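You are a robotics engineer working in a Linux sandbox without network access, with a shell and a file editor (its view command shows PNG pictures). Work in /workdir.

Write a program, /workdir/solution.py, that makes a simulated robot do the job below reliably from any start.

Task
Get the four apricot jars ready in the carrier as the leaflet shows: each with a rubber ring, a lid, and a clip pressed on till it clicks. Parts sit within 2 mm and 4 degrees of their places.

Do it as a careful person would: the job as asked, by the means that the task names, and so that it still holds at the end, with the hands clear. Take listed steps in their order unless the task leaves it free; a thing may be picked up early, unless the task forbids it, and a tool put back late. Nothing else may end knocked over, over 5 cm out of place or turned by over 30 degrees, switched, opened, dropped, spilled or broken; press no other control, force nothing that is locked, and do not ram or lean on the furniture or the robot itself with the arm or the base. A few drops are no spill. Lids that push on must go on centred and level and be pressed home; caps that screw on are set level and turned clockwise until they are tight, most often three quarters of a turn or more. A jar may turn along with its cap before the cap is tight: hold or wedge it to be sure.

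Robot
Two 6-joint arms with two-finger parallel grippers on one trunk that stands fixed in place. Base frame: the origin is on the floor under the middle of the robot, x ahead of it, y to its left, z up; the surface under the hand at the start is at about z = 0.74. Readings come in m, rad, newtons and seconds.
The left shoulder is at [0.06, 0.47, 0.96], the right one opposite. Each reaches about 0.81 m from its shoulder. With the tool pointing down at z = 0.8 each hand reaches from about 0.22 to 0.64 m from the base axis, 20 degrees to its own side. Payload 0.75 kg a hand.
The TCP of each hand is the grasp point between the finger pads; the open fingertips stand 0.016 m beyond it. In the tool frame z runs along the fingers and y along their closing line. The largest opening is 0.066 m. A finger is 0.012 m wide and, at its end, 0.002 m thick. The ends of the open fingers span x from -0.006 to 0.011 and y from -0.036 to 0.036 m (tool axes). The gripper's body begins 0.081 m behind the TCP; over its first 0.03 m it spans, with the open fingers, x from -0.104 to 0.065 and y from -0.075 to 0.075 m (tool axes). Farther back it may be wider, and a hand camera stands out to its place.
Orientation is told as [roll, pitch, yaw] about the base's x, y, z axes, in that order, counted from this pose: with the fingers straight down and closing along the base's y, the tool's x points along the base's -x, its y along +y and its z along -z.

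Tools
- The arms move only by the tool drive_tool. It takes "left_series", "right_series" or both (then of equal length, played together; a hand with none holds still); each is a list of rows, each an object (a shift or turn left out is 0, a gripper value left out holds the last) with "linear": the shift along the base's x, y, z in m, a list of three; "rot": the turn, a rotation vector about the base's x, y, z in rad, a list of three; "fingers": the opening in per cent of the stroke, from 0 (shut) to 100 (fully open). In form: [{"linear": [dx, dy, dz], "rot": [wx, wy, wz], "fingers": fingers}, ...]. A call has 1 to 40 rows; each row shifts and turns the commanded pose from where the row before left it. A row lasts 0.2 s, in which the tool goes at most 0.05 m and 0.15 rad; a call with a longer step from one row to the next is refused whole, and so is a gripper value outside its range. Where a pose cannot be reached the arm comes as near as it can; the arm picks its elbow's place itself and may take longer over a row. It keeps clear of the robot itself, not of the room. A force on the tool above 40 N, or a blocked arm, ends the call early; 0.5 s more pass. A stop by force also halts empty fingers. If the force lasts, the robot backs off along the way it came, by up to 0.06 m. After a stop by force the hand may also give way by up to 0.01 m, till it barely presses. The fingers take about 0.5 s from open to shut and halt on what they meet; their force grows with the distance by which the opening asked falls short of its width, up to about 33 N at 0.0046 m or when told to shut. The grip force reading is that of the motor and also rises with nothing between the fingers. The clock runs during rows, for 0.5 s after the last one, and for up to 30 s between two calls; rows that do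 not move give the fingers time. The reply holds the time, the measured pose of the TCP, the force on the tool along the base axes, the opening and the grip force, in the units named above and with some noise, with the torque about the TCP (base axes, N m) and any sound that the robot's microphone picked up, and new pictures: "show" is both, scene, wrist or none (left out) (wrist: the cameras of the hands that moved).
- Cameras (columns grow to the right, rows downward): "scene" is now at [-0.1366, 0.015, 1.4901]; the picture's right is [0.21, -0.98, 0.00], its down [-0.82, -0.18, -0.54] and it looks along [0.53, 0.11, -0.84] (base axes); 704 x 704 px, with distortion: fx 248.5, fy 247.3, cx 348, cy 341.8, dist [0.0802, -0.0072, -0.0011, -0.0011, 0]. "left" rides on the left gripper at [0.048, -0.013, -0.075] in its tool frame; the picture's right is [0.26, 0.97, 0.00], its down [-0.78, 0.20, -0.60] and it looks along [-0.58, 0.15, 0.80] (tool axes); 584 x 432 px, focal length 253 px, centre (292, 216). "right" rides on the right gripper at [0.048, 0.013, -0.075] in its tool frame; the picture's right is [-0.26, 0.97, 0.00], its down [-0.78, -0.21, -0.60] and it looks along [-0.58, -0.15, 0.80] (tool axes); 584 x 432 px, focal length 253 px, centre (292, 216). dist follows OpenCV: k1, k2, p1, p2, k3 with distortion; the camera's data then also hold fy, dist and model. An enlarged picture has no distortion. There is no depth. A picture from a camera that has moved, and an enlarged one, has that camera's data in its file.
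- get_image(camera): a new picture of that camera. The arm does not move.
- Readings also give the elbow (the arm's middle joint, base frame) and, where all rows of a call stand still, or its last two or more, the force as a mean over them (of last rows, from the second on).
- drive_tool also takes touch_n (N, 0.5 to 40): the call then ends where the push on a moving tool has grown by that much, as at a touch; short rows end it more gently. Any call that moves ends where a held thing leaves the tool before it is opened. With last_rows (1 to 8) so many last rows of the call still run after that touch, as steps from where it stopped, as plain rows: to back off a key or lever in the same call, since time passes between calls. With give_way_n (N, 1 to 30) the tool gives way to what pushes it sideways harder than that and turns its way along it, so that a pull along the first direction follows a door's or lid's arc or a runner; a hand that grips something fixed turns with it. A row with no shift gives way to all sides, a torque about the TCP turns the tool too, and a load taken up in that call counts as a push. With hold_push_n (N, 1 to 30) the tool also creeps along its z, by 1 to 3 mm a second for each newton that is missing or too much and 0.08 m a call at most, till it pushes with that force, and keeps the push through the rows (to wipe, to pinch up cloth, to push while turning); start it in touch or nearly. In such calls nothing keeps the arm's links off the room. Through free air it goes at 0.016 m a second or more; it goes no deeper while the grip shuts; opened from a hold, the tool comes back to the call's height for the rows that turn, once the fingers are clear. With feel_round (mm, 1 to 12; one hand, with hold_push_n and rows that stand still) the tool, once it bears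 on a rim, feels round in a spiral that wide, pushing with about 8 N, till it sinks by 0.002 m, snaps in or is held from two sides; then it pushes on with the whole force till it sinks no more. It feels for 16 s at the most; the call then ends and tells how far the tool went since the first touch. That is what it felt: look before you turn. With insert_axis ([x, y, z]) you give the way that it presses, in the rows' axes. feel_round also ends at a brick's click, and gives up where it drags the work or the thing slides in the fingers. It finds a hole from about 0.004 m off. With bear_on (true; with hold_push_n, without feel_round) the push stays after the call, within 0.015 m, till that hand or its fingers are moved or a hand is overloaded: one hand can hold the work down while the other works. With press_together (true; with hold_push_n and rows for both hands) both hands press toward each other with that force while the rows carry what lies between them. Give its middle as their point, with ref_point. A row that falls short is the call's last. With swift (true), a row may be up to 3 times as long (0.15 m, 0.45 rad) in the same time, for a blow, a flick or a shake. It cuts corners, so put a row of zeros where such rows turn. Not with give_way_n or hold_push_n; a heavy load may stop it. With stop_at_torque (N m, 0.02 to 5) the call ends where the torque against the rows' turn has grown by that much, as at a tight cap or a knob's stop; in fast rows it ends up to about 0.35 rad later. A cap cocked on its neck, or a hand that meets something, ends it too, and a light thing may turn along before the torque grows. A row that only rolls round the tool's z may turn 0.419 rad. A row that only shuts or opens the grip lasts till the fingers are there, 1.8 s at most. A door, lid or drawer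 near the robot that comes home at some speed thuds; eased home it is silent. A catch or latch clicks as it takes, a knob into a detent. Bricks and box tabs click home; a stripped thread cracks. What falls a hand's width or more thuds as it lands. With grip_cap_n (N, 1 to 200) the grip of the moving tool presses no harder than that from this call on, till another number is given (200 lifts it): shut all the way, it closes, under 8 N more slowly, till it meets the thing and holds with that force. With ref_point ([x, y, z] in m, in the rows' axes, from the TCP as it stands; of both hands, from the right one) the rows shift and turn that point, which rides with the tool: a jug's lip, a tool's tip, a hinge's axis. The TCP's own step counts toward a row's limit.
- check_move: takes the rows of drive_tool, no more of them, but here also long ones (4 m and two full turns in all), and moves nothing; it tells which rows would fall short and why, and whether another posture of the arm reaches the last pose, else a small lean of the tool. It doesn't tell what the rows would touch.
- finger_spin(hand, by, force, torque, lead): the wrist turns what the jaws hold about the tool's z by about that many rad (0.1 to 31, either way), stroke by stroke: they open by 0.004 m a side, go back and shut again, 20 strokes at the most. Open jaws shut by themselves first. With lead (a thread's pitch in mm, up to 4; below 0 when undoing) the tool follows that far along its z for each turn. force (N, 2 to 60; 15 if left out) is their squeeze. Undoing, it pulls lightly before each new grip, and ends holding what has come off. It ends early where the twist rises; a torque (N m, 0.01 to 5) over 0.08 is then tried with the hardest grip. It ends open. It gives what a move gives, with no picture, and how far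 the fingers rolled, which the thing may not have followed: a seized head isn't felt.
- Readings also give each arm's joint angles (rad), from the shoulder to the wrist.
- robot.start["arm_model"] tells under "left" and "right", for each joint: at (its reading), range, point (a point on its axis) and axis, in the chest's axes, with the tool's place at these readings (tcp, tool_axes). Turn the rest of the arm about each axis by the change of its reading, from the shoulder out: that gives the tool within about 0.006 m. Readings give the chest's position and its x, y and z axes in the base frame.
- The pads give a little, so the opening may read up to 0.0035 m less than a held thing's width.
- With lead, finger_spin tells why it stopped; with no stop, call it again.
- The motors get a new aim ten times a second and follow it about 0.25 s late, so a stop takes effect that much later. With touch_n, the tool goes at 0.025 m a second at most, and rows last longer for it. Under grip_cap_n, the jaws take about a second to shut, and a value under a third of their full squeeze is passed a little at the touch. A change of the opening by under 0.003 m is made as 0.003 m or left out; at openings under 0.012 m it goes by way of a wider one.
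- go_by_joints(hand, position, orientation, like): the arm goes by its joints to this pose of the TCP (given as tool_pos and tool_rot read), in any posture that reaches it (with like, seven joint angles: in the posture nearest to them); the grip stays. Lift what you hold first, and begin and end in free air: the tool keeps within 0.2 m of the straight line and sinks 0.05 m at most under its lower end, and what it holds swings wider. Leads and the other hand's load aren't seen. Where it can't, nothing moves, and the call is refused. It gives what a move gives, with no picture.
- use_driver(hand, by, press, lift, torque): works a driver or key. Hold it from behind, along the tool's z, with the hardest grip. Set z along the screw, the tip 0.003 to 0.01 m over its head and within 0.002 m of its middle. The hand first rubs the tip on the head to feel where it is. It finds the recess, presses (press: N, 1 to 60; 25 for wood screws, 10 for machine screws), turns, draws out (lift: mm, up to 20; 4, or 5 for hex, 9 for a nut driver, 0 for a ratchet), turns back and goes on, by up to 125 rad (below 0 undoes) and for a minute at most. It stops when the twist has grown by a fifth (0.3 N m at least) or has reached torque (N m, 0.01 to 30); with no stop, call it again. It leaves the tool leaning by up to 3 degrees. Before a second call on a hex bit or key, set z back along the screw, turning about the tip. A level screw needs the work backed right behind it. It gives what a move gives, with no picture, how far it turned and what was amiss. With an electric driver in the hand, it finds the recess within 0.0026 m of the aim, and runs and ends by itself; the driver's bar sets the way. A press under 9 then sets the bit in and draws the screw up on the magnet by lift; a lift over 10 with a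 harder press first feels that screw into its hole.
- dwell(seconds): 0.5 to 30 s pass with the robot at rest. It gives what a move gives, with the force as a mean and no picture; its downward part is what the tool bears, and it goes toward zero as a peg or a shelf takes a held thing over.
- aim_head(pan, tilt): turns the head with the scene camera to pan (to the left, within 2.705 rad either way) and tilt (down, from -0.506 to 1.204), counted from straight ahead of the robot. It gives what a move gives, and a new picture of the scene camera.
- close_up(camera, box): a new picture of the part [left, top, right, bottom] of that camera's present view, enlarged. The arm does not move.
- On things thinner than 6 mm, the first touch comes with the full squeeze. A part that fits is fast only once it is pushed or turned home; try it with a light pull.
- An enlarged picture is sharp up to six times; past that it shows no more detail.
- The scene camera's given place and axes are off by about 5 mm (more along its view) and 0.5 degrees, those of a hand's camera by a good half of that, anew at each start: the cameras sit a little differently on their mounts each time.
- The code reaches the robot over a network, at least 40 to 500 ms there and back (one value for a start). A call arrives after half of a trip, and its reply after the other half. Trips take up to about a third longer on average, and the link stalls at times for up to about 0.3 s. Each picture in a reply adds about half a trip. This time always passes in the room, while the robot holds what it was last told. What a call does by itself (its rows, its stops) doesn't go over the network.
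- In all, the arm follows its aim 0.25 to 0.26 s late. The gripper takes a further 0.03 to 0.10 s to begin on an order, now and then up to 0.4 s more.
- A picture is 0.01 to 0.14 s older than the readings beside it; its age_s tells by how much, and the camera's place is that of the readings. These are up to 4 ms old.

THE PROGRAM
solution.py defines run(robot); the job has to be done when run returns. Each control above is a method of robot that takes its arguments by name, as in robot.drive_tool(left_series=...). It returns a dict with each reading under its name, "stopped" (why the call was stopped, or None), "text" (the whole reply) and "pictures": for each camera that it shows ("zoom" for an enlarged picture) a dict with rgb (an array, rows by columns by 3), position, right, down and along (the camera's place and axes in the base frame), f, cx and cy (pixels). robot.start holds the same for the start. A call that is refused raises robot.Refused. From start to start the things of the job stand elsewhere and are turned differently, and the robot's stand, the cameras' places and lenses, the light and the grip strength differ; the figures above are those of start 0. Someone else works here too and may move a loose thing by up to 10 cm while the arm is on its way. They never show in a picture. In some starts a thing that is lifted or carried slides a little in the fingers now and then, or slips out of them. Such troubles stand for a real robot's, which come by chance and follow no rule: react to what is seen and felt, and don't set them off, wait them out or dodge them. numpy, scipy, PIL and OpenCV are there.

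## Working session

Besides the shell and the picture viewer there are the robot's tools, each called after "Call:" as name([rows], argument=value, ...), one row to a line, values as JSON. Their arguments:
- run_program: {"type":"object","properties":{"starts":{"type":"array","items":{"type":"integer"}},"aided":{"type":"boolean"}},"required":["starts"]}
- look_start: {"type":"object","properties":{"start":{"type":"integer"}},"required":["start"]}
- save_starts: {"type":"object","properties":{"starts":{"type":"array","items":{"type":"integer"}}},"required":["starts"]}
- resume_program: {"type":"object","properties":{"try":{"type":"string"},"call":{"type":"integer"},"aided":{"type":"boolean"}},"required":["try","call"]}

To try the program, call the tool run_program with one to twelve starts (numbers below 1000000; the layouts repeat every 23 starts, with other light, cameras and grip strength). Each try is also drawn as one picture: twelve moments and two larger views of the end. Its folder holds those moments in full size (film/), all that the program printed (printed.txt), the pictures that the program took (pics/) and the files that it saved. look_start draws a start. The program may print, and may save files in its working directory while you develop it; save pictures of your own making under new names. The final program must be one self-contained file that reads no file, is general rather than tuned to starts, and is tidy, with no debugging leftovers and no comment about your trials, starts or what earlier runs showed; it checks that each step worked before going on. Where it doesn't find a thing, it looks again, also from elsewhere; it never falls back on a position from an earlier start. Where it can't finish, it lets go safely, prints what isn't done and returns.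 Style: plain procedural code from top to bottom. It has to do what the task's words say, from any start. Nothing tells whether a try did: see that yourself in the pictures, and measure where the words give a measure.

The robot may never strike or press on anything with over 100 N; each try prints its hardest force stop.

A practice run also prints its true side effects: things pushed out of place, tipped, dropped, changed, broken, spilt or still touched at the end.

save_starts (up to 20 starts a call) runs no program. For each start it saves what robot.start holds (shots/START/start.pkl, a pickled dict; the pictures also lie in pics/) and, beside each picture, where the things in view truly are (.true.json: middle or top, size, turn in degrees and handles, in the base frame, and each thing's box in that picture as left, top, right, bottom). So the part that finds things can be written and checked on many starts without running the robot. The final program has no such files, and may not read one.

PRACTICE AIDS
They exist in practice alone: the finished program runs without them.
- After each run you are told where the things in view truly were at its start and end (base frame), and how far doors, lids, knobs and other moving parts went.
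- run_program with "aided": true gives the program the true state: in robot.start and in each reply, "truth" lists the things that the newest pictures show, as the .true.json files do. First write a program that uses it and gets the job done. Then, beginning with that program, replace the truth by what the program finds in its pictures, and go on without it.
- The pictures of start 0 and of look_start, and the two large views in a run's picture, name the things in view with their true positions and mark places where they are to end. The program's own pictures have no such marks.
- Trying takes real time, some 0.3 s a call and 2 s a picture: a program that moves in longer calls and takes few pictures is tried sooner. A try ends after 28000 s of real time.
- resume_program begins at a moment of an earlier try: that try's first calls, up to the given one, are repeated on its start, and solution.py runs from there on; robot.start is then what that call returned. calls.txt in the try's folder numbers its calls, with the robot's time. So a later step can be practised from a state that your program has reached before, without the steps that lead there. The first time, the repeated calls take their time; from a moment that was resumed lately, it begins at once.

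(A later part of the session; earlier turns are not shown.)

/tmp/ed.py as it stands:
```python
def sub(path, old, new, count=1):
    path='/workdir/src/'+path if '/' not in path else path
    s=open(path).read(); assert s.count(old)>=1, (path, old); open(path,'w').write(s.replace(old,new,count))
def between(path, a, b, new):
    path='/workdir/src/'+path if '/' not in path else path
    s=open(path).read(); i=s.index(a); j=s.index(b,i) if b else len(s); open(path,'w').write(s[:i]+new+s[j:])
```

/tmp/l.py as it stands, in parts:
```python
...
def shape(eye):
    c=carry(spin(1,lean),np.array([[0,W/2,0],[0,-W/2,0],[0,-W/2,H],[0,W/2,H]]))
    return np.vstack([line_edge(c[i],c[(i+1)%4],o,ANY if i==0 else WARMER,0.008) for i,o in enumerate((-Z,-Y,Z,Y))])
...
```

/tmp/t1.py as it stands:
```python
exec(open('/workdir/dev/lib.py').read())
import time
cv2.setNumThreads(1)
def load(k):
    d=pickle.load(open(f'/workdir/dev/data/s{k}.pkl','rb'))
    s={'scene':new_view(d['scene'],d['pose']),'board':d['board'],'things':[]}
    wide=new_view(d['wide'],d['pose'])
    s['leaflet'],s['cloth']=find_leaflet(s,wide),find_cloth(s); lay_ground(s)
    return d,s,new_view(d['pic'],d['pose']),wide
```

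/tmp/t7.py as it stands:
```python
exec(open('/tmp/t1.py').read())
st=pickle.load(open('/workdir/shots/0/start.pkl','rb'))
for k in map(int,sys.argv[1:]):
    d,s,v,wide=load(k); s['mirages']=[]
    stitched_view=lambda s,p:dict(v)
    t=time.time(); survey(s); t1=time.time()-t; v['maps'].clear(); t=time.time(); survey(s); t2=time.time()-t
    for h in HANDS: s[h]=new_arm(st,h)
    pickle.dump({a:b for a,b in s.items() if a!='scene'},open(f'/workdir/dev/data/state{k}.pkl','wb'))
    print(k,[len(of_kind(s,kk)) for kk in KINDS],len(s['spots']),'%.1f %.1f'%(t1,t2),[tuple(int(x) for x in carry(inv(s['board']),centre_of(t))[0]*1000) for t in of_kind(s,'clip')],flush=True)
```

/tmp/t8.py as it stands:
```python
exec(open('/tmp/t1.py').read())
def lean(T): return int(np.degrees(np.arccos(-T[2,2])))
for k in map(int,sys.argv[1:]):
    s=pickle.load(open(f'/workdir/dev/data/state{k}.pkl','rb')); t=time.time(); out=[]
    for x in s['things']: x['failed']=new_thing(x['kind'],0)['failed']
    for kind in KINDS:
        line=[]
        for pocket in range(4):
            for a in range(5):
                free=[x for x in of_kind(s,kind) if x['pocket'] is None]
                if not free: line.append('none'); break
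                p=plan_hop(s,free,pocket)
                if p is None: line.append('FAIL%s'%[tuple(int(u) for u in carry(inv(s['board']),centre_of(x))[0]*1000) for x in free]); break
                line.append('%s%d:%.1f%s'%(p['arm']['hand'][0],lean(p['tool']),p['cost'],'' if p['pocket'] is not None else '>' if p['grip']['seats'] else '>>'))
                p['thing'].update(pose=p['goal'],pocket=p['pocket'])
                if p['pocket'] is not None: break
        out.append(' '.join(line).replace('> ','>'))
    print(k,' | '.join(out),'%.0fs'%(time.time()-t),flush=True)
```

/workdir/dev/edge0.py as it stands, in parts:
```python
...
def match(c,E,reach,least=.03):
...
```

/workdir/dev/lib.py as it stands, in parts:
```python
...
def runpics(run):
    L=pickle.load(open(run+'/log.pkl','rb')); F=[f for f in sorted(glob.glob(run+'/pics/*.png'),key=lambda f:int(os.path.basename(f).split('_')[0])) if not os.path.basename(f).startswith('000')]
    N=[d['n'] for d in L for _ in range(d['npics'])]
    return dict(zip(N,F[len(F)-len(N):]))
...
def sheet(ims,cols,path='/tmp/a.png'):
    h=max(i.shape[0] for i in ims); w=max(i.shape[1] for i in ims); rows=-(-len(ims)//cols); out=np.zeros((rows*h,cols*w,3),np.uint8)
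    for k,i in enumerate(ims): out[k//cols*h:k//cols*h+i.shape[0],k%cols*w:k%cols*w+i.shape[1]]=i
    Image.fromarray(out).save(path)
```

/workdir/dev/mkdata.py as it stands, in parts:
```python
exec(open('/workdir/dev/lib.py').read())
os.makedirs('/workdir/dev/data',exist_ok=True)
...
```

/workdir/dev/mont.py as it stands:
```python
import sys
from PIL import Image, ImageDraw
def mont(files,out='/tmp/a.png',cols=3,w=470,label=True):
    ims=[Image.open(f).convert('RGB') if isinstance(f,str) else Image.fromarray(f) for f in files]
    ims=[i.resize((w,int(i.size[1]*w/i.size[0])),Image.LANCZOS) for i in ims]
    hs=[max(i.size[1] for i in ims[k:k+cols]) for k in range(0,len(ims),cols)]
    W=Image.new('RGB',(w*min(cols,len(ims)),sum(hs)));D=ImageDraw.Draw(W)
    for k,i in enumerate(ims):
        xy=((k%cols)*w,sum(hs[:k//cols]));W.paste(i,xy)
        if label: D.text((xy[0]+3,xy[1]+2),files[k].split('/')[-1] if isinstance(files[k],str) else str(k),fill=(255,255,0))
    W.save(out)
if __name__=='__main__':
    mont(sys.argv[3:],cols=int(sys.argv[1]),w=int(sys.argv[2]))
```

```bash
cd /workdir; sed -i "s/s\['mirages'\]=\[\]/s['mirages']=[]; s['floor']=0.0; lay_ground(s)/" /tmp/t7.py; echo "import resource; print(resource.getrusage(resource.RUSAGE_SELF).ru_maxrss/1024, v['size'])" >> /tmp/t7.py; cp /tmp/t1.py /tmp/t7.py /tmp/t8.py /tmp/ed.py dev/; (python3 /tmp/t7.py $(seq 0 11) > /tmp/o1 2>&1 &  python3 /tmp/t7.py $(seq 12 22) > /tmp/o2 2>&1; wait); cat /tmp/o1 /tmp/o2
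```

```text
0 [4, 4, 4, 4] 12 12.1 0.2 [(-83, 235, 15), (-101, 359, 6), (-178, -217, -3), (-121, 151, 6)]
1 [4, 4, 4, 4] 15 11.1 0.2 [(-83, 310, 15), (-83, 160, 14), (-111, -148, 5), (-134, 334, -3)]
2 [4, 4, 4, 4] 15 10.9 0.2 [(-139, -165, 5), (-83, 235, 15), (-142, 310, 1), (57, 212, 6)]
3 [4, 4, 4, 4] 13 11.2 0.2 [(-58, -165, 15), (-83, 160, 15), (-114, 350, 5), (-136, 286, 1)]
4 [4, 4, 4, 4] 12 10.7 0.2 [(-58, -165, 15), (-83, 160, 15), (-109, 347, 6), (-185, 246, -2)]
5 [4, 4, 4, 4] 14 10.5 0.2 [(-58, -165, 15), (-234, 190, -3), (-71, 318, 11), (-86, 208, 5)]
6 [4, 4, 4, 4] 11 10.6 0.2 [(-83, 160, 15), (-83, 235, 15), (-193, 50, -3), (-53, 362, 5)]
7 [4, 4, 4, 4] 16 11.5 0.2 [(-83, 160, 15), (-118, 365, 3), (-76, 266, 6), (-86, -133, 13)]
8 [4, 4, 4, 4] 13 11.8 0.2 [(-144, 292, 5), (-120, -165, 5), (11, 392, 1), (-133, 209, 3)]
9 [4, 4, 4, 4] 14 12.3 0.2 [(-139, 372, -3), (-130, 197, 2), (-134, -211, 4), (-74, 273, 5)]
10 [4, 4, 4, 4] 12 11.5 0.2 [(-83, 160, 15), (-137, -159, 2), (-140, 334, -3), (-55, 371, 5)]
11 [4, 4, 4, 4] 16 11.5 0.2 [(-83, 310, 15), (-108, -151, 6), (-19, 211, 6), (-122, 367, 3)]
251.16015625 [1790  658]
12 [4, 4, 4, 4] 13 11.5 0.2 [(-208, -161, -3), (12, 384, 3), (-139, 267, 2), (-47, 366, 5)]
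13 [4, 4, 4, 4] 16 11.6 0.2 [(-83, 160, 15), (-110, -141, 5), (-135, 322, -3), (-65, 346, 6)]
14 [4, 4, 4, 4] 13 11.6 0.2 [(-83, 160, 14), (-157, 71, -3), (-57, 361, 6), (-125, 326, 3)]
15 [4, 4, 4, 4] 14 12.3 0.2 [(-227, 145, -3), (-93, -164, 11), (-1, 251, 7), (-119, 383, 3)]
16 [4, 4, 4, 4] 10 12.2 0.2 [(-107, 298, 6), (-171, -184, -1), (-82, 184, 5), (-163, 304, -2)]
17 [4, 4, 4, 4] 12 11.4 0.2 [(-138, 289, 5), (-151, -150, -3), (-131, 373, 2), (-44, 200, 6)]
18 [4, 4, 4, 4] 15 11.4 0.2 [(-83, 160, 15), (-186, -186, -2), (-125, 359, 1), (-70, 242, 10)]
19 [4, 4, 4, 4] 11 10.2 0.2 [(-113, 195, 5), (-132, 251, 10), (-124, 349, 3), (-195, 37, -3)]
20 [4, 4, 4, 4] 14 11.1 0.2 [(-58, -165, 15), (-90, 141, 8), (-140, 295, -2), (-50, 286, 7)]
21 [4, 4, 4, 3] 14 11.5 3.2 [(-83, 310, 15), (-128, -174, 2), (-131, 277, -2)]
22 [4, 4, 4, 4] 14 12.0 0.2 [(-58, -165, 15), (-142, 279, -3), (-33, 218, 6), (-129, 185, 5)]
270.16015625 [1841  680]
```

Call:
run_program(starts=[0,1,2,8,9,16,20,21], aided=true)

```text
start 0: the program ran to its end; ended at 1070 s after 619 calls; force stops 0; side effects: none; picture: runs/031_start0/film.png
truly, at the start (base frame, m): jar carrier middle [0.54, 0.025, 0.764], turned -90.0 degrees; apricot jar middle [0.615, 0.225, 0.798], turned -90.0 degrees; rubber ring middle [0.645, -0.14, 0.761], turned -90.0 degrees; tin lid middle [0.694, -0.31, 0.752], turned 29.0 degrees; apricot jar middle [0.622, 0.484, 0.768], turned -4.0 degrees; rubber ring middle [0.645, -0.215, 0.761], turned -90.0 degrees; tin lid middle [0.573, -0.305, 0.754], turned -90.0 degrees; apricot jar middle [0.525, 0.225, 0.798], turned -90.0 degrees; rubber ring middle [0.573, -0.14, 0.761], turned -90.0 degrees; tin lid middle [0.497, -0.305, 0.754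], turned -90.0 degrees; apricot jar middle [0.521, 0.347, 0.798], turned -167.0 degrees; rubber ring middle [0.573, -0.215, 0.761], turned -90.0 degrees; tin lid middle [0.497, -0.225, 0.754], turned -90.0 degrees; spring clip middle [0.42, 0.176, 0.753], turned -91.0 degrees; spring clip middle [0.455, 0.26, 0.767], turned -90.0 degrees; spring clip middle [0.439, 0.385, 0.755], turned -113.0 degrees
truly, at the end (base frame, m): jar carrier middle [0.54, 0.025, 0.764], turned -90.0 degrees; apricot jar middle [0.496, -0.02, 0.806], turned -30.0 degrees; rubber ring middle [0.494, 0.072, 0.847], turned -97.0 degrees; tin lid middle [0.585, -0.019, 0.854], turned 89.0 degrees; apricot jar middle [0.495, 0.072, 0.806], turned -79.0 degrees; rubber ring middle [0.584, 0.071, 0.847], turned -3.0 degrees; tin lid middle [0.414, -0.027, 0.755], turned 46.0 degrees; apricot jar middle [0.584, 0.071, 0.806], turned -60.0 degrees; rubber ring middle [0.496, -0.02, 0.847], turned -146.0 degrees; tin lid middle [0.585, 0.071, 0.854], turned -135.0 degrees; apricot jar middle [0.585, -0.019, 0.806], turned -92.0 degrees; rubber ring middle [0.585, -0.019, 0.847], turned -151.0 degrees; tin lid middle [0.496, -0.019, 0.854], turned -4.0 degrees; spring clip middle [0.495, 0.072, 0.854], turned 90.0 degrees; spring clip middle [0.584, 0.071, 0.854], turned 90.0 degrees; spring clip middle [0.496, -0.02, 0.854], turned 89.0 degrees
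DONE
calls 619 pictures 156 real 1283 s cpu 58 s rss 248 MB

start 1: the program ran to its end; ended at 2043 s after 1036 calls; force stops 2, the hardest at 40 N; side effects: apricot jar broken; picture: runs/031_start1/film.png
truly, at the start (base frame, m): jar carrier middle [0.54, -0.025, 0.764], turned -90.0 degrees; apricot jar middle [0.767, 0.247, 0.768], turned -98.0 degrees; rubber ring middle [0.645, -0.19, 0.761], turned -90.0 degrees; tin lid middle [0.656, -0.366, 0.754], turned 5.0 degrees; apricot jar middle [0.546, 0.191, 0.798], turned -89.0 degrees; rubber ring middle [0.645, -0.265, 0.761], turned -90.0 degrees; tin lid middle [0.573, -0.355, 0.754], turned -90.0 degrees; apricot jar middle [0.653, 0.353, 0.798], turned -47.0 degrees; rubber ring middle [0.573, -0.19, 0.761], turned -90.0 degrees; tin lid middle [0.478, -0.388, 0.754], turned 75.0 degrees; apricot jar middle [0.522, 0.285, 0.798], turned -136.0 degrees; rubber ring middle [0.573, -0.265, 0.761], turned -90.0 degrees; tin lid middle [0.477, -0.241, 0.754], turned -12.0 degrees; spring clip middle [0.455, 0.135, 0.767], turned -90.0 degrees; spring clip middle [0.404, 0.31, 0.746], turned -84.0 degrees; spring clip middle [0.455, 0.285, 0.767], turned -90.0 degrees
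truly, at the end (base frame, m): jar carrier middle [0.54, -0.025, 0.764], turned -90.0 degrees; apricot jar middle [0.494, -0.071, 0.806], turned -91.0 degrees; rubber ring middle [0.645, -0.19, 0.761], turned -90.0 degrees; tin lid middle [0.656, -0.366, 0.754], turned 5.0 degrees; apricot jar middle [0.604, 0.021, 0.804], turned -72.0 degrees; rubber ring middle [0.645, -0.265, 0.761], turned -90.0 degrees; tin lid middle [0.573, -0.355, 0.754], turned -90.0 degrees; rubber ring middle [0.573, -0.19, 0.761], turned -90.0 degrees; tin lid middle [0.478, -0.388, 0.754], turned 75.0 degrees; apricot jar middle [0.586, -0.07, 0.806], turned -101.0 degrees; rubber ring middle [0.573, -0.265, 0.761], turned -90.0 degrees; tin lid middle [0.477, -0.241, 0.754], turned -12.0 degrees; spring clip middle [0.455, 0.135, 0.767], turned -90.0 degrees; spring clip middle [0.404, 0.31, 0.746], turned -84.0 degrees; spring clip middle [0.455, 0.285, 0.767], turned -90.0 degrees; spring clip middle [0.428, -0.174, 0.755], turned -1.0 degrees
Trying again: the jar is not seen in the hand
Trying again: stopped in row 4 (left hand): the force on the tool passed its limit at 40 N (the readings are from after the stop); the commanded pose is now the measured one
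Trying again: stopped in row 5 (left hand): the force on the tool passed its limit at 40 N (the readings are from after the stop); the commanded pose is now the measured one
Trying again: the jar is not where it seemed to be
Trying again: no jar is found
Trying again: no jar is found
Trying again: no jar is found
Trying again: no jar is found
Trying again: no jar is found
Trying again: the jar is not where it seemed to be
Trying again: no jar is found
Trying again: no jar is found
Trying again: no jar is found
Trying again: no jar is found
Trying again: no jar is found
Trying again: no jar is found
Trying again: no jar is found
GAVE UP jar 3
calls 1036 pictures 443 real 2069 s cpu 468 s rss 264 MB

start 2: the program ran to its end; ended at 849 s after 444 calls; force stops 13, the hardest at 40 N; side effects: none; picture: runs/031_start2/film.png
truly, at the start (base frame, m): jar carrier middle [0.54, 0.075, 0.764], turned -90.0 degrees; apricot jar middle [0.605, 0.538, 0.768], turned 1.0 degrees; rubber ring middle [0.645, -0.09, 0.761], turned -90.0 degrees; tin lid middle [0.678, -0.259, 0.754], turned -23.0 degrees; apricot jar middle [0.615, 0.365, 0.798], turned -90.0 degrees; rubber ring middle [0.645, -0.165, 0.761], turned -90.0 degrees; tin lid middle [0.57, -0.278, 0.754], turned -1.0 degrees; apricot jar middle [0.772, 0.344, 0.768], turned -96.0 degrees; rubber ring middle [0.573, -0.09, 0.761], turned -90.0 degrees; tin lid middle [0.485, -0.271, 0.754], turned -109.0 degrees; apricot jar middle [0.525, 0.365, 0.798], turned -90.0 degrees; rubber ring middle [0.573, -0.165, 0.761], turned -90.0 degrees; tin lid middle [0.428, -0.168, 0.754], turned -120.0 degrees; spring clip middle [0.599, 0.288, 0.755], turned 13.0 degrees; spring clip middle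 [0.455, 0.31, 0.767], turned -90.0 degrees; spring clip middle [0.397, 0.385, 0.752], turned -18.0 degrees
truly, at the end (base frame, m): jar carrier middle [0.54, 0.075, 0.764], turned -90.0 degrees; apricot jar middle [0.494, 0.031, 0.806], turned -154.0 degrees; rubber ring middle [0.645, -0.09, 0.761], turned -90.0 degrees; tin lid middle [0.678, -0.259, 0.754], turned -23.0 degrees; apricot jar middle [0.584, 0.12, 0.806], turned -30.0 degrees; rubber ring middle [0.645, -0.165, 0.761], turned -90.0 degrees; tin lid middle [0.57, -0.278, 0.754], turned -1.0 degrees; apricot jar middle [0.811, 0.334, 0.768], turned -84.0 degrees; rubber ring middle [0.573, -0.09, 0.761], turned -90.0 degrees; tin lid middle [0.485, -0.271, 0.754], turned -109.0 degrees; apricot jar middle [0.584, 0.03, 0.806], turned 136.0 degrees; rubber ring middle [0.573, -0.165, 0.761], turned -90.0 degrees; tin lid middle [0.428, -0.168, 0.754], turned -120.0 degrees; spring clip middle [0.599, 0.288, 0.755], turned 13.0 degrees; spring clip middle [0.455, 0.31, 0.767], turned -90.0 degrees; spring clip middle [0.383, 0.474, 0.746], turned -52.0 degrees
hand): the force on the tool passed its limit at 40 N (the readings are from after the stop); the commanded pose is now the measured one
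Trying again: stopped in row 4 (left hand): the force on the tool passed its limit at 40 N (the readings are from after the stop); the commanded pose is now the measured one
Trying again: stopped in row 3 (left hand): the force on the tool passed its limit at 40 N (the readings are from after the stop); the commanded pose is now the measured one
Trying again: stopped in row 4 (left hand): the force on the tool passed its limit at 40 N (the readings are from after the stop); the commanded pose is now the measured one
Trying again: stopped in row 4 (left hand): the force on the tool passed its limit at 40 N (the readings are from after the stop); the commanded pose is now the measured one
Trying again: stopped in row 4 (left hand): the force on the tool passed its limit at 40 N (the readings are from after the stop); the commanded pose is now the measured one
Trying again: stopped in row 3 (left hand): the force on the tool passed its limit at 40 N (the readings are from after the stop); the commanded pose is now the measured one
Trying again: stopped in row 8 (left hand): the force on the tool passed its limit at 40 N (the readings are from after the stop); the commanded pose is now the measured one
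Trying again: stopped in row 3 (left hand): the force on the tool passed its limit at 40 N (the readings are from after the stop); the commanded pose is now the measured one
Trying again: stopped in row 3 (left hand): the force on the tool passed its limit at 40 N (the readings are from after the stop); the commanded pose is now the measured one
Trying again: stopped in row 4 (left hand): the force on the tool passed its limit at 40 N (the readings are from after the stop); the commanded pose is now the measured one
Trying again: stopped in row 3 (left hand): the force on the tool passed its limit at 40 N (the readings are from after the stop); the commanded pose is now the measured one
Trying again: no grip reaches the jar
Trying again: no grip reaches the jar
Trying again: no grip reaches the jar
Trying again: no grip reaches the jar
Trying again: no grip reaches the jar
Trying again: no grip reaches the jar
Trying again: no grip reaches the jar
Trying again: no grip reaches the jar
Trying again: no grip reaches the jar
Trying again: no grip reaches the jar
GAVE UP jar 3
calls 444 pictures 127 real 915 s cpu 108 s rss 259 MB

start 8: the program ran to its end; ended at 2229 s after 1038 calls; force stops 0; side effects: none; picture: runs/031_start8/film.png
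truly, at the start (base frame, m): jar carrier middle [0.54, 0.025, 0.764], turned -90.0 degrees; apricot jar middle [0.53, 0.314, 0.798], turned -62.0 degrees; rubber ring middle [0.645, -0.14, 0.761], turned -90.0 degrees; tin lid middle [0.645, -0.305, 0.754], turned -90.0 degrees; apricot jar middle [0.64, 0.225, 0.798], turned 49.0 degrees; rubber ring middle [0.645, -0.215, 0.761], turned -90.0 degrees; tin lid middle [0.573, -0.305, 0.754], turned -90.0 degrees; apricot jar middle [0.525, 0.225, 0.798], turned -90.0 degrees; rubber ring middle [0.573, -0.14, 0.761], turned -90.0 degrees; tin lid middle [0.497, -0.305, 0.754], turned -90.0 degrees; apricot jar middle [0.656, 0.477, 0.769], turned -5.0 degrees; rubber ring middle [0.573, -0.215, 0.761], turned -90.0 degrees; tin lid middle [0.473, -0.22, 0.754], turned -79.0 degrees; spring clip middle [0.552, 0.418, 0.752], turned 11.0 degrees; spring clip middle [0.395, 0.317, 0.755], turned -119.0 degrees; spring clip middle [0.407, 0.235, 0.753], turned 42.0 degrees
truly, at the end (base frame, m): jar carrier middle [0.54, 0.026, 0.764], turned -90.0 degrees; apricot jar middle [0.586, -0.02, 0.806], turned -50.0 degrees; rubber ring middle [0.495, 0.07, 0.847], turned -43.0 degrees; tin lid middle [0.495, -0.02, 0.854], turned -27.0 degrees; apricot jar middle [0.585, 0.072, 0.806], turned 33.0 degrees; rubber ring middle [0.585, 0.072, 0.847], turned -107.0 degrees; tin lid middle [0.495, 0.07, 0.854], turned -14.0 degrees; apricot jar middle [0.495, -0.02, 0.806], turned 123.0 degrees; tin lid middle [0.585, 0.071, 0.854], turned -137.0 degrees; apricot jar middle [0.495, 0.07, 0.806], turned -149.0 degrees; rubber ring middle [0.586, -0.02, 0.847], turned -121.0 degrees; tin lid middle [0.586, -0.021, 0.854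], turned -3.0 degrees; spring clip middle [0.586, -0.02, 0.854], turned 90.0 degrees; spring clip middle [0.495, 0.07, 0.854], turned 90.0 degrees; spring clip middle [0.495, -0.02, 0.854], turned 92.0 degrees; spring clip middle [0.585, 0.072, 0.854], turned 89.0 degrees
Trying again: the fingers do not come down around the jar
Trying again: the fingers do not come down around the jar
Trying again: the lid is off centre
Trying again: the clip is not where it seemed to be
Trying again: no grip reaches the clip
DONE
calls 1038 pictures 205 real 2453 s cpu 87 s rss 253 MB

start 9: the program ran to its end; ended at 2941 s after 1559 calls; force stops 8, the hardest at 40 N; side effects: none; picture: runs/031_start9/film.png
truly, at the start (base frame, m): jar carrier middle [0.54, 0.125, 0.764], turned -90.0 degrees; apricot jar middle [0.615, 0.325, 0.798], turned -90.0 degrees; rubber ring middle [0.645, -0.04, 0.761], turned -90.0 degrees; tin lid middle [0.645, -0.205, 0.754], turned -90.0 degrees; apricot jar middle [0.681, 0.474, 0.798], turned 107.0 degrees; rubber ring middle [0.645, -0.115, 0.761], turned -90.0 degrees; tin lid middle [0.573, -0.205, 0.754], turned -90.0 degrees; apricot jar middle [0.525, 0.325, 0.798], turned -90.0 degrees; rubber ring middle [0.573, -0.04, 0.761], turned -90.0 degrees; tin lid middle [0.497, -0.205, 0.754], turned -90.0 degrees; apricot jar middle [0.532, 0.501, 0.798], turned 97.0 degrees; rubber ring middle [0.573, -0.115, 0.761], turned -90.0 degrees; tin lid middle [0.411, -0.141, 0.751], turned -116.0 degrees; spring clip middle [0.408, 0.321, 0.752], turned -29.0 degrees; spring clip middle [0.401, 0.498, 0.746], turned -92.0 degrees; spring clip middle [0.466, 0.399, 0.755], turned -173.0 degrees
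truly, at the end (base frame, m): jar carrier middle [0.538, 0.125, 0.764], turned -90.0 degrees; apricot jar middle [0.493, 0.079, 0.806], turned 122.0 degrees; rubber ring middle [0.493, 0.17, 0.847], turned -72.0 degrees; tin lid middle [0.493, 0.08, 0.854], turned -27.0 degrees; apricot jar middle [0.493, 0.169, 0.806], turned -5.0 degrees; tin lid middle [0.493, 0.17, 0.854], turned 15.0 degrees; apricot jar middle [0.584, 0.169, 0.806], turned -73.0 degrees; rubber ring middle [0.584, 0.169, 0.847], turned 47.0 degrees; tin lid middle [0.584, 0.168, 0.854], turned -116.0 degrees; apricot jar middle [0.585, 0.08, 0.806], turned 140.0 degrees; tin lid middle [0.586, 0.08, 0.854], turned 32.0 degrees; spring clip middle [0.493, 0.079, 0.854], turned 97.0 degrees; spring clip middle [0.493, 0.169, 0.854], turned 90.0 degrees; spring clip middle [0.585, 0.08, 0.854], turned 91.0 degrees; spring clip middle [0.584, 0.169, 0.854], turned 92.0 degrees
Trying again: stopped in row 7 (left hand): the force on the tool passed its limit at 40 N (the readings are from after the stop); the commanded pose is now the measured one
Trying again: stopped in row 4 (left hand): the force on the tool passed its limit at 40 N (the readings are from after the stop); the commanded pose is now the measured one
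Trying again: stopped in row 3 (left hand): the force on the tool passed its limit at 40 N (the readings are from after the stop); the commanded pose is now the measured one
Trying again: stopped in row 6 (left hand): the held thing left the tool; the commanded pose is now the measured one
Trying again: stopped in row 3 (left hand): the force on the tool passed its limit at 40 N (the readings are from after the stop); the commanded pose is now the measured one
Trying again: stopped in row 4 (left hand): the force on the tool passed its limit at 40 N (the readings are from after the stop); the commanded pose is now the measured one
Trying again: stopped in row 5 (left hand): the force on the tool passed its limit at 40 N (the readings are from after the stop); the commanded pose is now the measured one
Trying again: stopped in row 4 (left hand): the force on the tool passed its limit at 40 N (the readings are from after the stop); the commanded pose is now the measured one
Trying again: stopped in row 3 (left hand): the force on the tool passed its limit at 40 N (the readings are from after the stop); the commanded pose is now the measured one
Trying again: the ring has moved
Trying again: the ring has moved
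Trying again: the lid is off centre
Trying again: the lid is off centre
Trying again: the clip does not sit right
Trying again: the clip does not sit right
DONE
calls 1559 pictures 294 real 3668 s cpu 153 s rss 267 MB

start 16: the program ran to its end; ended at 1262 s after 729 calls; force stops 0; side effects: none; picture: runs/031_start16/film.png
truly, at the start (base frame, m): jar carrier middle [0.54, -0.025, 0.764], turned -90.0 degrees; apricot jar middle [0.664, 0.269, 0.798], turned -54.0 degrees; rubber ring middle [0.645, -0.19, 0.761], turned -90.0 degrees; tin lid middle [0.645, -0.355, 0.754], turned -90.0 degrees; apricot jar middle [0.519, 0.44, 0.769], turned -7.0 degrees; rubber ring middle [0.645, -0.265, 0.761], turned -90.0 degrees; tin lid middle [0.573, -0.355, 0.754], turned -90.0 degrees; apricot jar middle [0.525, 0.175, 0.798], turned -90.0 degrees; rubber ring middle [0.573, -0.19, 0.761], turned -90.0 degrees; tin lid middle [0.497, -0.355, 0.754], turned -90.0 degrees; apricot jar middle [0.524, 0.278, 0.798], turned -86.0 degrees; rubber ring middle [0.573, -0.265, 0.761], turned -90.0 degrees; tin lid middle [0.497, -0.275, 0.754], turned -90.0 degrees; spring clip middle [0.457, 0.16, 0.755], turned 140.0 degrees; spring clip middle [0.376, 0.279, 0.746], turned -83.0 degrees; spring clip middle [0.433, 0.274, 0.755], turned -60.0 degrees
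truly, at the end (base frame, m): jar carrier middle [0.54, -0.025, 0.764], turned -90.0 degrees; apricot jar middle [0.496, -0.069, 0.806], turned -129.0 degrees; tin lid middle [0.584, -0.07, 0.854], turned -115.0 degrees; apricot jar middle [0.494, 0.021, 0.806], turned 161.0 degrees; rubber ring middle [0.494, 0.021, 0.847], turned 44.0 degrees; tin lid middle [0.496, -0.069, 0.854], turned 90.0 degrees; apricot jar middle [0.584, 0.02, 0.806], turned -179.0 degrees; rubber ring middle [0.495, -0.069, 0.847], turned 169.0 degrees; tin lid middle [0.495, 0.02, 0.854], turned -90.0 degrees; apricot jar middle [0.583, -0.07, 0.806], turned -10.0 degrees; rubber ring middle [0.584, 0.02, 0.847], turned -164.0 degrees; tin lid middle [0.584, 0.02, 0.854], turned -163.0 degrees; spring clip middle [0.494, 0.021, 0.854], turned 90.0 degrees; spring clip middle [0.584, 0.02, 0.854], turned 91.0 degrees; spring clip middle [0.496, -0.069, 0.854], turned 89.0 degrees; spring clip middle [0.583, -0.07, 0.854], turned 90.0 degrees
Trying again: the clip does not sit right
Trying again: the clip is not where it seemed to be
Trying again: the clip is not where it seemed to be
DONE
calls 729 pictures 181 real 1494 s cpu 82 s rss 245 MB

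start 20: the program ran to its end; ended at 573 s after 297 calls; force stops 12, the hardest at 40 N; side effects: apricot jar is still touched; picture: runs/031_start20/film.png
truly, at the start (base frame, m): jar carrier middle [0.54, -0.075, 0.764], turned -90.0 degrees; apricot jar middle [0.615, 0.125, 0.798], turned -90.0 degrees; rubber ring middle [0.645, -0.24, 0.761], turned -90.0 degrees; tin lid middle [0.693, -0.405, 0.752], turned -96.0 degrees; apricot jar middle [0.604, 0.269, 0.798], turned -133.0 degrees; rubber ring middle [0.645, -0.315, 0.761], turned -90.0 degrees; tin lid middle [0.61, -0.388, 0.754], turned -173.0 degrees; apricot jar middle [0.525, 0.125, 0.798], turned -90.0 degrees; rubber ring middle [0.573, -0.24, 0.761], turned -90.0 degrees; tin lid middle [0.497, -0.405, 0.754], turned -90.0 degrees; apricot jar middle [0.514, 0.295, 0.798], turned -7.0 degrees; rubber ring middle [0.573, -0.315, 0.761], turned -90.0 degrees; tin lid middle [0.429, -0.292, 0.754], turned -176.0 degrees; spring clip middle [0.45, 0.066, 0.755], turned -54.0 degrees; spring clip middle [0.399, 0.221, 0.746], turned -89.0 degrees; spring clip middle [0.491, 0.212, 0.755], turned 42.0 degrees
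truly, at the end (base frame, m): jar carrier middle [0.54, -0.075, 0.764], turned -90.0 degrees; apricot jar middle [0.586, -0.03, 0.806], turned -165.0 degrees; rubber ring middle [0.645, -0.24, 0.761], turned -90.0 degrees; tin lid middle [0.693, -0.405, 0.752], turned -96.0 degrees; apricot jar middle [0.49, -0.112, 0.82], turned 109.0 degrees; rubber ring middle [0.645, -0.315, 0.761], turned -90.0 degrees; tin lid middle [0.61, -0.388, 0.754], turned -173.0 degrees; apricot jar middle [0.584, -0.119, 0.806], turned -60.0 degrees; rubber ring middle [0.573, -0.24, 0.761], turned -90.0 degrees; tin lid middle [0.497, -0.405, 0.754], turned -90.0 degrees; apricot jar middle [0.526, 0.333, 0.773], turned 147.0 degrees; rubber ring middle [0.573, -0.315, 0.761], turned -90.0 degrees; tin lid middle [0.429, -0.292, 0.754], turned -176.0 degrees; spring clip middle [0.45, 0.066, 0.755], turned -54.0 degrees; spring clip middle [0.399, 0.221, 0.746], turned -89.0 degrees; spring clip middle [0.491, 0.212, 0.755], turned 42.0 degrees
Trying again: the jar does not go into its place
Trying again: stopped in row 2 (left hand): the force on the tool passed its limit at 40 N (the readings are from after the stop); the commanded pose is now the measured one
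Trying again: stopped in row 3 (left hand): the force on the tool passed its limit at 40 N (the readings are from after the stop); the commanded pose is now the measured one
Trying again: stopped in row 3 (left hand): the force on the tool passed its limit at 40 N (the readings are from after the stop); the commanded pose is now the measured one
Trying again: stopped in row 3 (left hand): the force on the tool passed its limit at 40 N (the readings are from after the stop); the commanded pose is now the measured one
Trying again: stopped in row 3 (left hand): the force on the tool passed its limit at 40 N (the readings are from after the stop); the commanded pose is now the measured one
Trying again: stopped in row 3 (left hand): the force on the tool passed its limit at 40 N (the readings are from after the stop); the commanded pose is now the measured one
Trying again: stopped in row 3 (left hand): the force on the tool passed its limit at 40 N (the readings are from after the stop); the commanded pose is now the measured one
Trying again: stopped in row 3 (left hand): the force on the tool passed its limit at 40 N (the readings are from after the stop); the commanded pose is now the measured one
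Trying again: stopped in row 3 (left hand): the force on the tool passed its limit at 40 N (the readings are from after the stop); the commanded pose is now the measured one
Trying again: stopped in row 3 (left hand): the force on the tool passed its limit at 40 N (the readings are from after the stop); the commanded pose is now the measured one
Trying again: stopped in row 6 (left hand): the force on the tool passed its limit at 40 N (the readings are from after the stop); the commanded pose is now the measured one
Trying again: the jar does not go into its place
Trying again: stopped in row 3 (left hand): the force on the tool passed its limit at 40 N (the readings are from after the stop); the commanded pose is now the measured one
GAVE UP jar 2
calls 297 pictures 70 real 638 s cpu 39 s rss 236 MB

start 21: the program ran to its end; ended at 704 s after 257 calls; force stops 1, the hardest at 40 N; side effects: none; picture: runs/031_start21/film.png
truly, at the start (base frame, m): jar carrier middle [0.54, -0.075, 0.764], turned -90.0 degrees; apricot jar middle [0.504, 0.378, 0.769], turned 5.0 degrees; rubber ring middle [0.645, -0.24, 0.761], turned -90.0 degrees; tin lid middle [0.676, -0.402, 0.754], turned -30.0 degrees; apricot jar middle [0.653, 0.203, 0.798], turned 168.0 degrees; rubber ring middle [0.645, -0.315, 0.761], turned -90.0 degrees; tin lid middle [0.559, -0.431, 0.754], turned 93.0 degrees; apricot jar middle [0.509, 0.13, 0.798], turned -107.0 degrees; rubber ring middle [0.573, -0.24, 0.761], turned -90.0 degrees; tin lid middle [0.495, -0.352, 0.754], turned -113.0 degrees; apricot jar middle [0.525, 0.215, 0.798], turned -90.0 degrees; rubber ring middle [0.573, -0.315, 0.761], turned -90.0 degrees; tin lid middle [0.409, -0.343,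 0.751], turned 33.0 degrees; spring clip middle [0.586, 0.184, 0.755], turned -105.0 degrees; spring clip middle [0.408, 0.202, 0.746], turned -86.0 degrees; spring clip middle [0.455, 0.235, 0.767], turned -90.0 degrees
truly, at the end (base frame, m): jar carrier middle [0.534, -0.094, 0.764], turned -88.0 degrees; apricot jar middle [0.504, 0.378, 0.769], turned 5.0 degrees; rubber ring middle [0.645, -0.24, 0.761], turned -90.0 degrees; tin lid middle [0.676, -0.402, 0.754], turned -30.0 degrees; apricot jar middle [0.653, 0.203, 0.798], turned 168.0 degrees; rubber ring middle [0.645, -0.315, 0.761], turned -90.0 degrees; tin lid middle [0.559, -0.431, 0.754], turned 93.0 degrees; apricot jar middle [0.526, 0.158, 0.798], turned -102.0 degrees; tin lid middle [0.495, -0.352, 0.754], turned -113.0 degrees; apricot jar middle [0.525, 0.215, 0.798], turned -90.0 degrees; rubber ring middle [0.573, -0.315, 0.761], turned -90.0 degrees; tin lid middle [0.409, -0.343, 0.751], turned 33.0 degrees; spring clip middle [0.586, 0.184, 0.755], turned -105.0 degrees; spring clip middle [0.408, 0.202, 0.746], turned -86.0 degrees; spring clip middle [0.455, 0.235, 0.767], turned -90.0 degrees; spring clip middle [0.411, -0.249, 0.752], turned -167.0 degrees
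Trying again: stopped in row 7 (right hand): the force on the tool passed its limit at 40 N (the readings are from after the stop); the commanded pose is now the measured one
Trying again: the fingers do not come down around the jar
Trying again: the fingers do not come down around the jar
Trying again: the jar is no longer there
Trying again: the jar is no longer there
Trying again: the jar is no longer there
Trying again: the jar is no longer there
Trying again: the jar is no longer there
Trying again: the jar is no longer there
Trying again: the jar is no longer there
Trying again: the jar is no longer there
Trying again: the jar is no longer there
Trying again: the jar is no longer there
Trying again: the jar is no longer there
GAVE UP jar 0
calls 257 pictures 106 real 699 s cpu 91 s rss 248 MB
```

```bash
cd /workdir; grep -n "lid 3\|PLAN clip" runs/031_start0/notes.txt | head; sed -n '/PLAN lid 3/,$p' runs/031_start0/notes.txt | cut -c1-170 | grep -v snapshot
```

```text
138:[424] PLAN lid 3 @33,-330,5 t0 right 8 20 tilt 43 cost 0.4 seat
145:[444] SEAT lid 3 (0.5 -0.3 0.2) angle 0.0 jar (0.3 0.6) TRUE (1.0 0.0 -0.2) tilt 0 yaw 0 jar (-0.0 0.0 0.0) tilt 0 yaw -79
148:[450] PLAN clip 0 @-179,-218,-4 t90 right 29 0 tilt 38 cost 1.2 seat
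161:[479] PLAN clip 1 @-85,235,17 t0 left 9 1 tilt 30 cost 1.3 seat
182:[536] PLAN clip 2 @-101,360,6 t90 left 6 0 tilt 15 cost 2.7 seat
202:[590] PLAN clip 3 @-120,151,3 t123 left 6 0 tilt 48 cost 3.8 seat
[424] PLAN lid 3 @33,-330,5 t0 right 8 20 tilt 43 cost 0.4 seat
[427] see lid 0.78 moved (0.2 -0.1 -0.1) err (0.3 0.2 -0.0) tilt 0/0 
[430] shut F [-2. -2. -0.] open 52.9 (-0.3 -0.5 -0.5 -2.0 2.2 -1.0)
[434] hold lid 0.66 (-1.1 0.4 -0.3 -2.2 0.5 2.0) err (0.3 0.4 -0.8) tilt 0/0 
[434] base jar 0.58 61 (0.3 0.4 -0.4) err (0.3 0.6 -0.4) tilt 0/0 
[439] at goal (0.4 -0.2 -0.7) F [-0. -1. -1.] open 52.9
[444] see lid 0.93 moved (0.7 -0.0 0.2) err (-0.3 0.1 0.4) tilt 0/0 
[444] SEAT lid 3 (0.5 -0.3 0.2) angle 0.0 jar (0.3 0.6) TRUE (1.0 0.0 -0.2) tilt 0 yaw 0 jar (-0.0 0.0 0.0) tilt 0 yaw -79
[450] see clip 0.75 moved (0.1 -0.1 -0.9) err ? 
[450] PLAN clip 0 @-179,-218,-4 t90 right 29 0 tilt 38 cost 1.2 seat
[453] see clip 0.78 moved (0.1 -0.2 -0.0) err ? 
[456] shut F [-1. -1. -0.] open 61.2 (0.3 -0.1 0.3 -1.3 2.1 -3.4)
[460] hold clip 0.66 (-0.0 0.3 0.0 -6.7 6.4 -3.7) err ? 
[460] base lid 0.82 36 (0.6 0.8 0.2) err (0.4 -0.3 0.2) tilt 0/0 
[462] at goal (-0.2 -0.2 -0.1) F [ 5.  5. -0.] open 61.2
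[468] TEXT heard: snap
[468] press 18 (-0.9 -0.9 -2.3) F [ 1.  0. 18.] open 61.2
[473] see clip 0.68 moved (-0.4 0.7 0.0) err ? 
[473] base lid 0.94 47 (-1.8 0.6 0.4) err (-0.5 0.4 0.4) tilt 0/0 
[473] SEAT clip 0 (0.4 -0.2 0.0) angle 0.7 jar (-0.9 1.0) TRUE ? jar (-0.0 0.0 0.0) tilt 0 yaw -92
[479] see clip 0.73 moved (-1.5 -0.3 1.8) err (0.1 0.5 -0.6) tilt 0/0 
[479] PLAN clip 1 @-85,235,17 t0 left 9 1 tilt 30 cost 1.3 seat
[482] see clip 0.80 moved (-0.3 -0.8 0.7) err (-0.1 -0.3 0.1) tilt 2/0 
[486] shut F [ 3. -2. -0.] open 61.2 (-0.3 -0.0 0.3 -0.2 0.1 1.6)
[490] hold clip 0.58 (-0.5 0.4 0.5 -31.6 -5.0 -16.8) err (0.2 -0.4 -0.6) tilt 2/2 
[490] base lid 1.00 29 (0.4 -0.2 -0.4) err (-0.1 -0.6 0.2) tilt 0/0 
[501] landed 8 (-0.7 0.0 -1.6)
[501] at goal (-0.7 0.0 -1.6) F [-6.  5. -1.] open 61.2
[507] TEXT heard: snap
[507] press 18 (-0.6 -0.3 -2.4) F [ 1.  1. 15.] open 61.2
[512] see clip 0.67 moved (-1.0 0.4 -0.1) err (0.3 0.1 -0.2) tilt 1/0 
[512] base lid 0.98 47 (-1.0 0.3 -0.2) err (-0.4 -0.0 0.4) tilt 0/0 
[512] SEAT clip 1 (-0.2 0.2 -0.1) angle 0.6 jar (-2.1 -0.1) TRUE (-2.0 0.0 0.1) tilt 0 yaw 90 jar (-1.0 0.0 0.0) tilt 0 yaw -59
[518] shut F [ 3. -3.  0.] open 56.9 (0.3 -0.4 0.5 -0.6 2.1 -0.0)
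[519] base lid 0.79 22 (0.4 0.6 -0.2) err (-0.0 0.1 0.4) tilt 0/0 
[525] landed 5 (-0.6 -0.1 -1.1)
[525] recentred (2.1 0.5 0.0) (0.6 0.1 0.0)
[530] see clip 0.63 moved (-0.2 1.1 0.1) err (-0.5 0.1 -0.1) tilt 0/0 
[530] base lid 0.98 50 (-0.6 0.3 0.1) err (-0.6 0.2 0.6) tilt 0/0 
[530] SEAT clip 1 (0.3 1.1 0.0) angle 0.4 jar (-1.2 0.1) TRUE (-0.0 1.0 0.1) tilt 0 yaw 90 jar (-0.0 1.0 0.0) tilt 0 yaw -59
[536] see clip 0.76 moved (0.8 1.0 -1.0) err (0.1 0.6 -0.2) tilt 90/90 
[536] PLAN clip 2 @-101,360,6 t90 left 6 0 tilt 15 cost 2.7 seat
[539] see clip 0.73 moved (0.1 0.1 -0.0) err (0.2 0.7 -0.2) tilt 90/90 
[545] shut F [-2.  0. -0.] open 61.2 (-0.1 0.1 0.6 0.0 -1.3 0.8)
[549] hold clip 0.69 (-0.7 0.7 0.1 3.9 2.7 0.8) err (0.4 -0.2 -0.7) tilt 0/1 
[549] base lid 0.88 46 (0.1 -0.1 -0.2) err (-0.1 -0.6 -0.1) tilt 0/0 
[551] at goal (-0.1 0.3 -0.4) F [ 2. -6. -2.] open 61.2
[558] TEXT heard: snap
[558] press 22 (-0.6 1.0 -2.6) F [ 3. -3. 20.] open 61.2
[563] see clip 0.63 moved (0.2 1.5 -0.6) err (0.4 0.1 -0.7) tilt 2/0 
[563] base lid 0.96 49 (-0.5 2.4 0.2) err (0.4 -0.2 0.3) tilt 0/0 
[563] SEAT clip 2 (0.6 -0.1 -0.6) angle 2.2 jar (-1.4 1.7) TRUE (-1.0 1.0 0.1) tilt 0 yaw 90 jar (-1.0 1.0 0.0) tilt 0 yaw -30
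[570] shut F [-1.  0. -0.] open 56.9 (0.2 0.1 -0.2 1.5 0.4 -1.4)
[571] base lid 0.57 39 (-0.2 0.3 -0.0) err (0.4 0.0 0.0) tilt 0/0 
[579] landed 7 (-0.3 0.4 -0.9)
[579] recentred (1.4 -2.0 0.0) (0.3 -0.4 0.0)
[584] see clip 0.71 moved (0.6 -0.0 0.4) err (0.1 -0.3 -0.3) tilt 0/0 
[584] base lid 0.92 46 (0.7 -0.1 0.2) err (0.3 0.4 0.2) tilt 0/0 
[584] SEAT clip 2 (0.7 -0.5 -0.2) angle 0.9 jar (0.4 0.3) TRUE (1.0 0.0 0.1) tilt 0 yaw 89 jar (1.0 0.0 0.0) tilt 0 yaw -30
[590] see clip 0.65 moved (0.7 -1.1 -1.9) err (-0.1 0.1 -1.1) tilt 123/123 
[590] PLAN clip 3 @-120,151,3 t123 left 6 0 tilt 48 cost 3.8 seat
[593] see clip 0.75 moved (-0.2 0.0 0.7) err (-0.2 0.1 -0.4) tilt 123/123 
[599] shut F [-0.  1.  0.] open 61.2 (0.4 0.4 1.7 -2.4 -4.6 0.3)
[603] hold clip 0.67 (1.4 0.6 -0.0 -15.3 60.6 -3.2) err (0.4 -0.3 -0.3) tilt 3/3 
[603] base lid 0.48 27 (-3.6 1.2 -0.1) err ? 
[607] at goal (-0.1 -0.3 -0.1) F [-1.  2. -0.] open 61.2
[613] TEXT heard: snap
[613] press 18 (-1.1 0.5 -2.6) F [ 4. -3. 16.] open 61.2
[618] see clip 0.70 moved (-0.6 1.0 -0.4) err (-0.4 -0.6 -0.5) tilt 0/0 
[618] base lid 0.46 26 (-4.3 1.5 -0.1) err ? 
[618] SEAT clip 3 (-0.6 0.9 -0.4) angle 0.4 jar (0.3 0.6) TRUE (-0.0 2.0 0.1) tilt 0 yaw 90 jar (-0.0 2.0 0.0) tilt 0 yaw -79
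[619] PRINT DONE
[619] PRINT calls 619 pictures 156 real 1283 s cpu 58 s rss 248 MB
```

```bash
cd /workdir; cat > dev/nt.sh <<'E'
#!/bin/bash
# nt.sh run from to
awk -v a=${2:-0} -v b=${3:-99999} '{ if (match($0,/^\[[0-9]+\]/)) n=substr($0,2,RLENGTH-2)+0; if (n>=a && n<=b) print }' /workdir/runs/$1/notes.txt | grep -v "snapshot\|PRINT Trying again: stopped\|\] shut\|at goal" | sed 's/the force on the tool passed its limit at/F/; s/(the readings are from after the stop)//; s/; the commanded pose is now the measured one//' | cut -c1-${W:-150}
E
chmod +x dev/nt.sh; dev/nt.sh 031_start1 160 330
```

```text
[170] PRINT Trying again: the jar is not seen in the hand
[173] STOPPED stopped in row 4 (left hand): F 40 N 
[175] STOPPED stopped in row 5 (left hand): F 40 N 
[182] TEXT heard: crash, thud
[183] see jar 0.76 moved (2.0 0.2 -0.8) err (1.4 -0.5 -0.3) tilt 90/90 
[183] PLAN jar 2 @228,271,19 t90 left 59 18 tilt 52 cost 7.2 @-215,92,20 t90
[186] see jar 0.54 moved (1.1 1.0 0.3) err (2.5 0.5 0.1) tilt 90/90 
[196] hold jar 0.79 (0.9 0.6 -0.6 -1.0 -34.2 -0.7) err (-0.0 -0.5 -0.2) tilt 88/87 
[211] see jar 0.64 moved (-3.4 1.3 -1.7) err (-1.1 -0.3 -1.9) tilt 90/90 
[211] PLAN jar 2 @-218,94,18 t90 left 57 18 tilt 38 cost 1.2 seat
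[214] see jar 0.69 moved (0.9 0.1 0.2) err (-0.2 -0.2 -1.7) tilt 90/90 
[223] hold jar 0.50 (0.2 0.5 -1.2 0.8 4.9 -1.1) err (-0.2 -0.0 -0.9) tilt 0/0 
[238] see jar 0.75 moved (-1.3 -0.8 -0.4) err (-0.3 0.2 -0.4) tilt 0/0 
[238] base jar 0.79 154 (-0.1 0.0 -0.3) err (-0.4 0.3 -0.3) tilt 0/0 
[238] board (-0.0 0.1 -0.1 1.2 -0.9 0.3) 
[238] SEAT jar 2 (-1.4 -0.8 0.0) angle 0.0 jar (-1.4 -0.8) TRUE (-1.0 -1.0 0.0) tilt 0 yaw -91 jar (-1.0 -1.0 0.0) tilt 0 yaw -91
[295] found jar @43,-339,32 t99 0.54
[297] see jar 0.14 moved (-4.0 -0.5 -1.9) err ? 
[297] PRINT Trying again: the jar is not where it seemed to be
```

```bash
cd /workdir; cat > dev/pics.py <<'E'
exec(open('/workdir/dev/lib.py').read())
run='/workdir/runs/'+sys.argv[1]; P=runpics(run); ims=[]
scale=float(os.environ.get('S',0.6)); cols=int(os.environ.get('C',4))
for a in sys.argv[2:]:
    lo,hi=(map(int,a.split('-'))) if '-' in a else (int(a),int(a))
    for n in sorted(P):
        if lo<=n<=hi:
            im=np.array(Image.open(P[n]).convert('RGB')); f=scale*584/im.shape[1]; im=cv2.resize(im,None,fx=f,fy=f,interpolation=cv2.INTER_AREA)
            cv2.putText(im,str(n),(3,14),0,0.5,(255,255,0),1,cv2.LINE_AA); ims.append(im)
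sheet(ims,cols)
E
S=0.5 C=5 python3 dev/pics.py 031_start0 444 447 473 476 490 512 530 533 549 563 571 584 587 603 618
```

```text
(no output)
```

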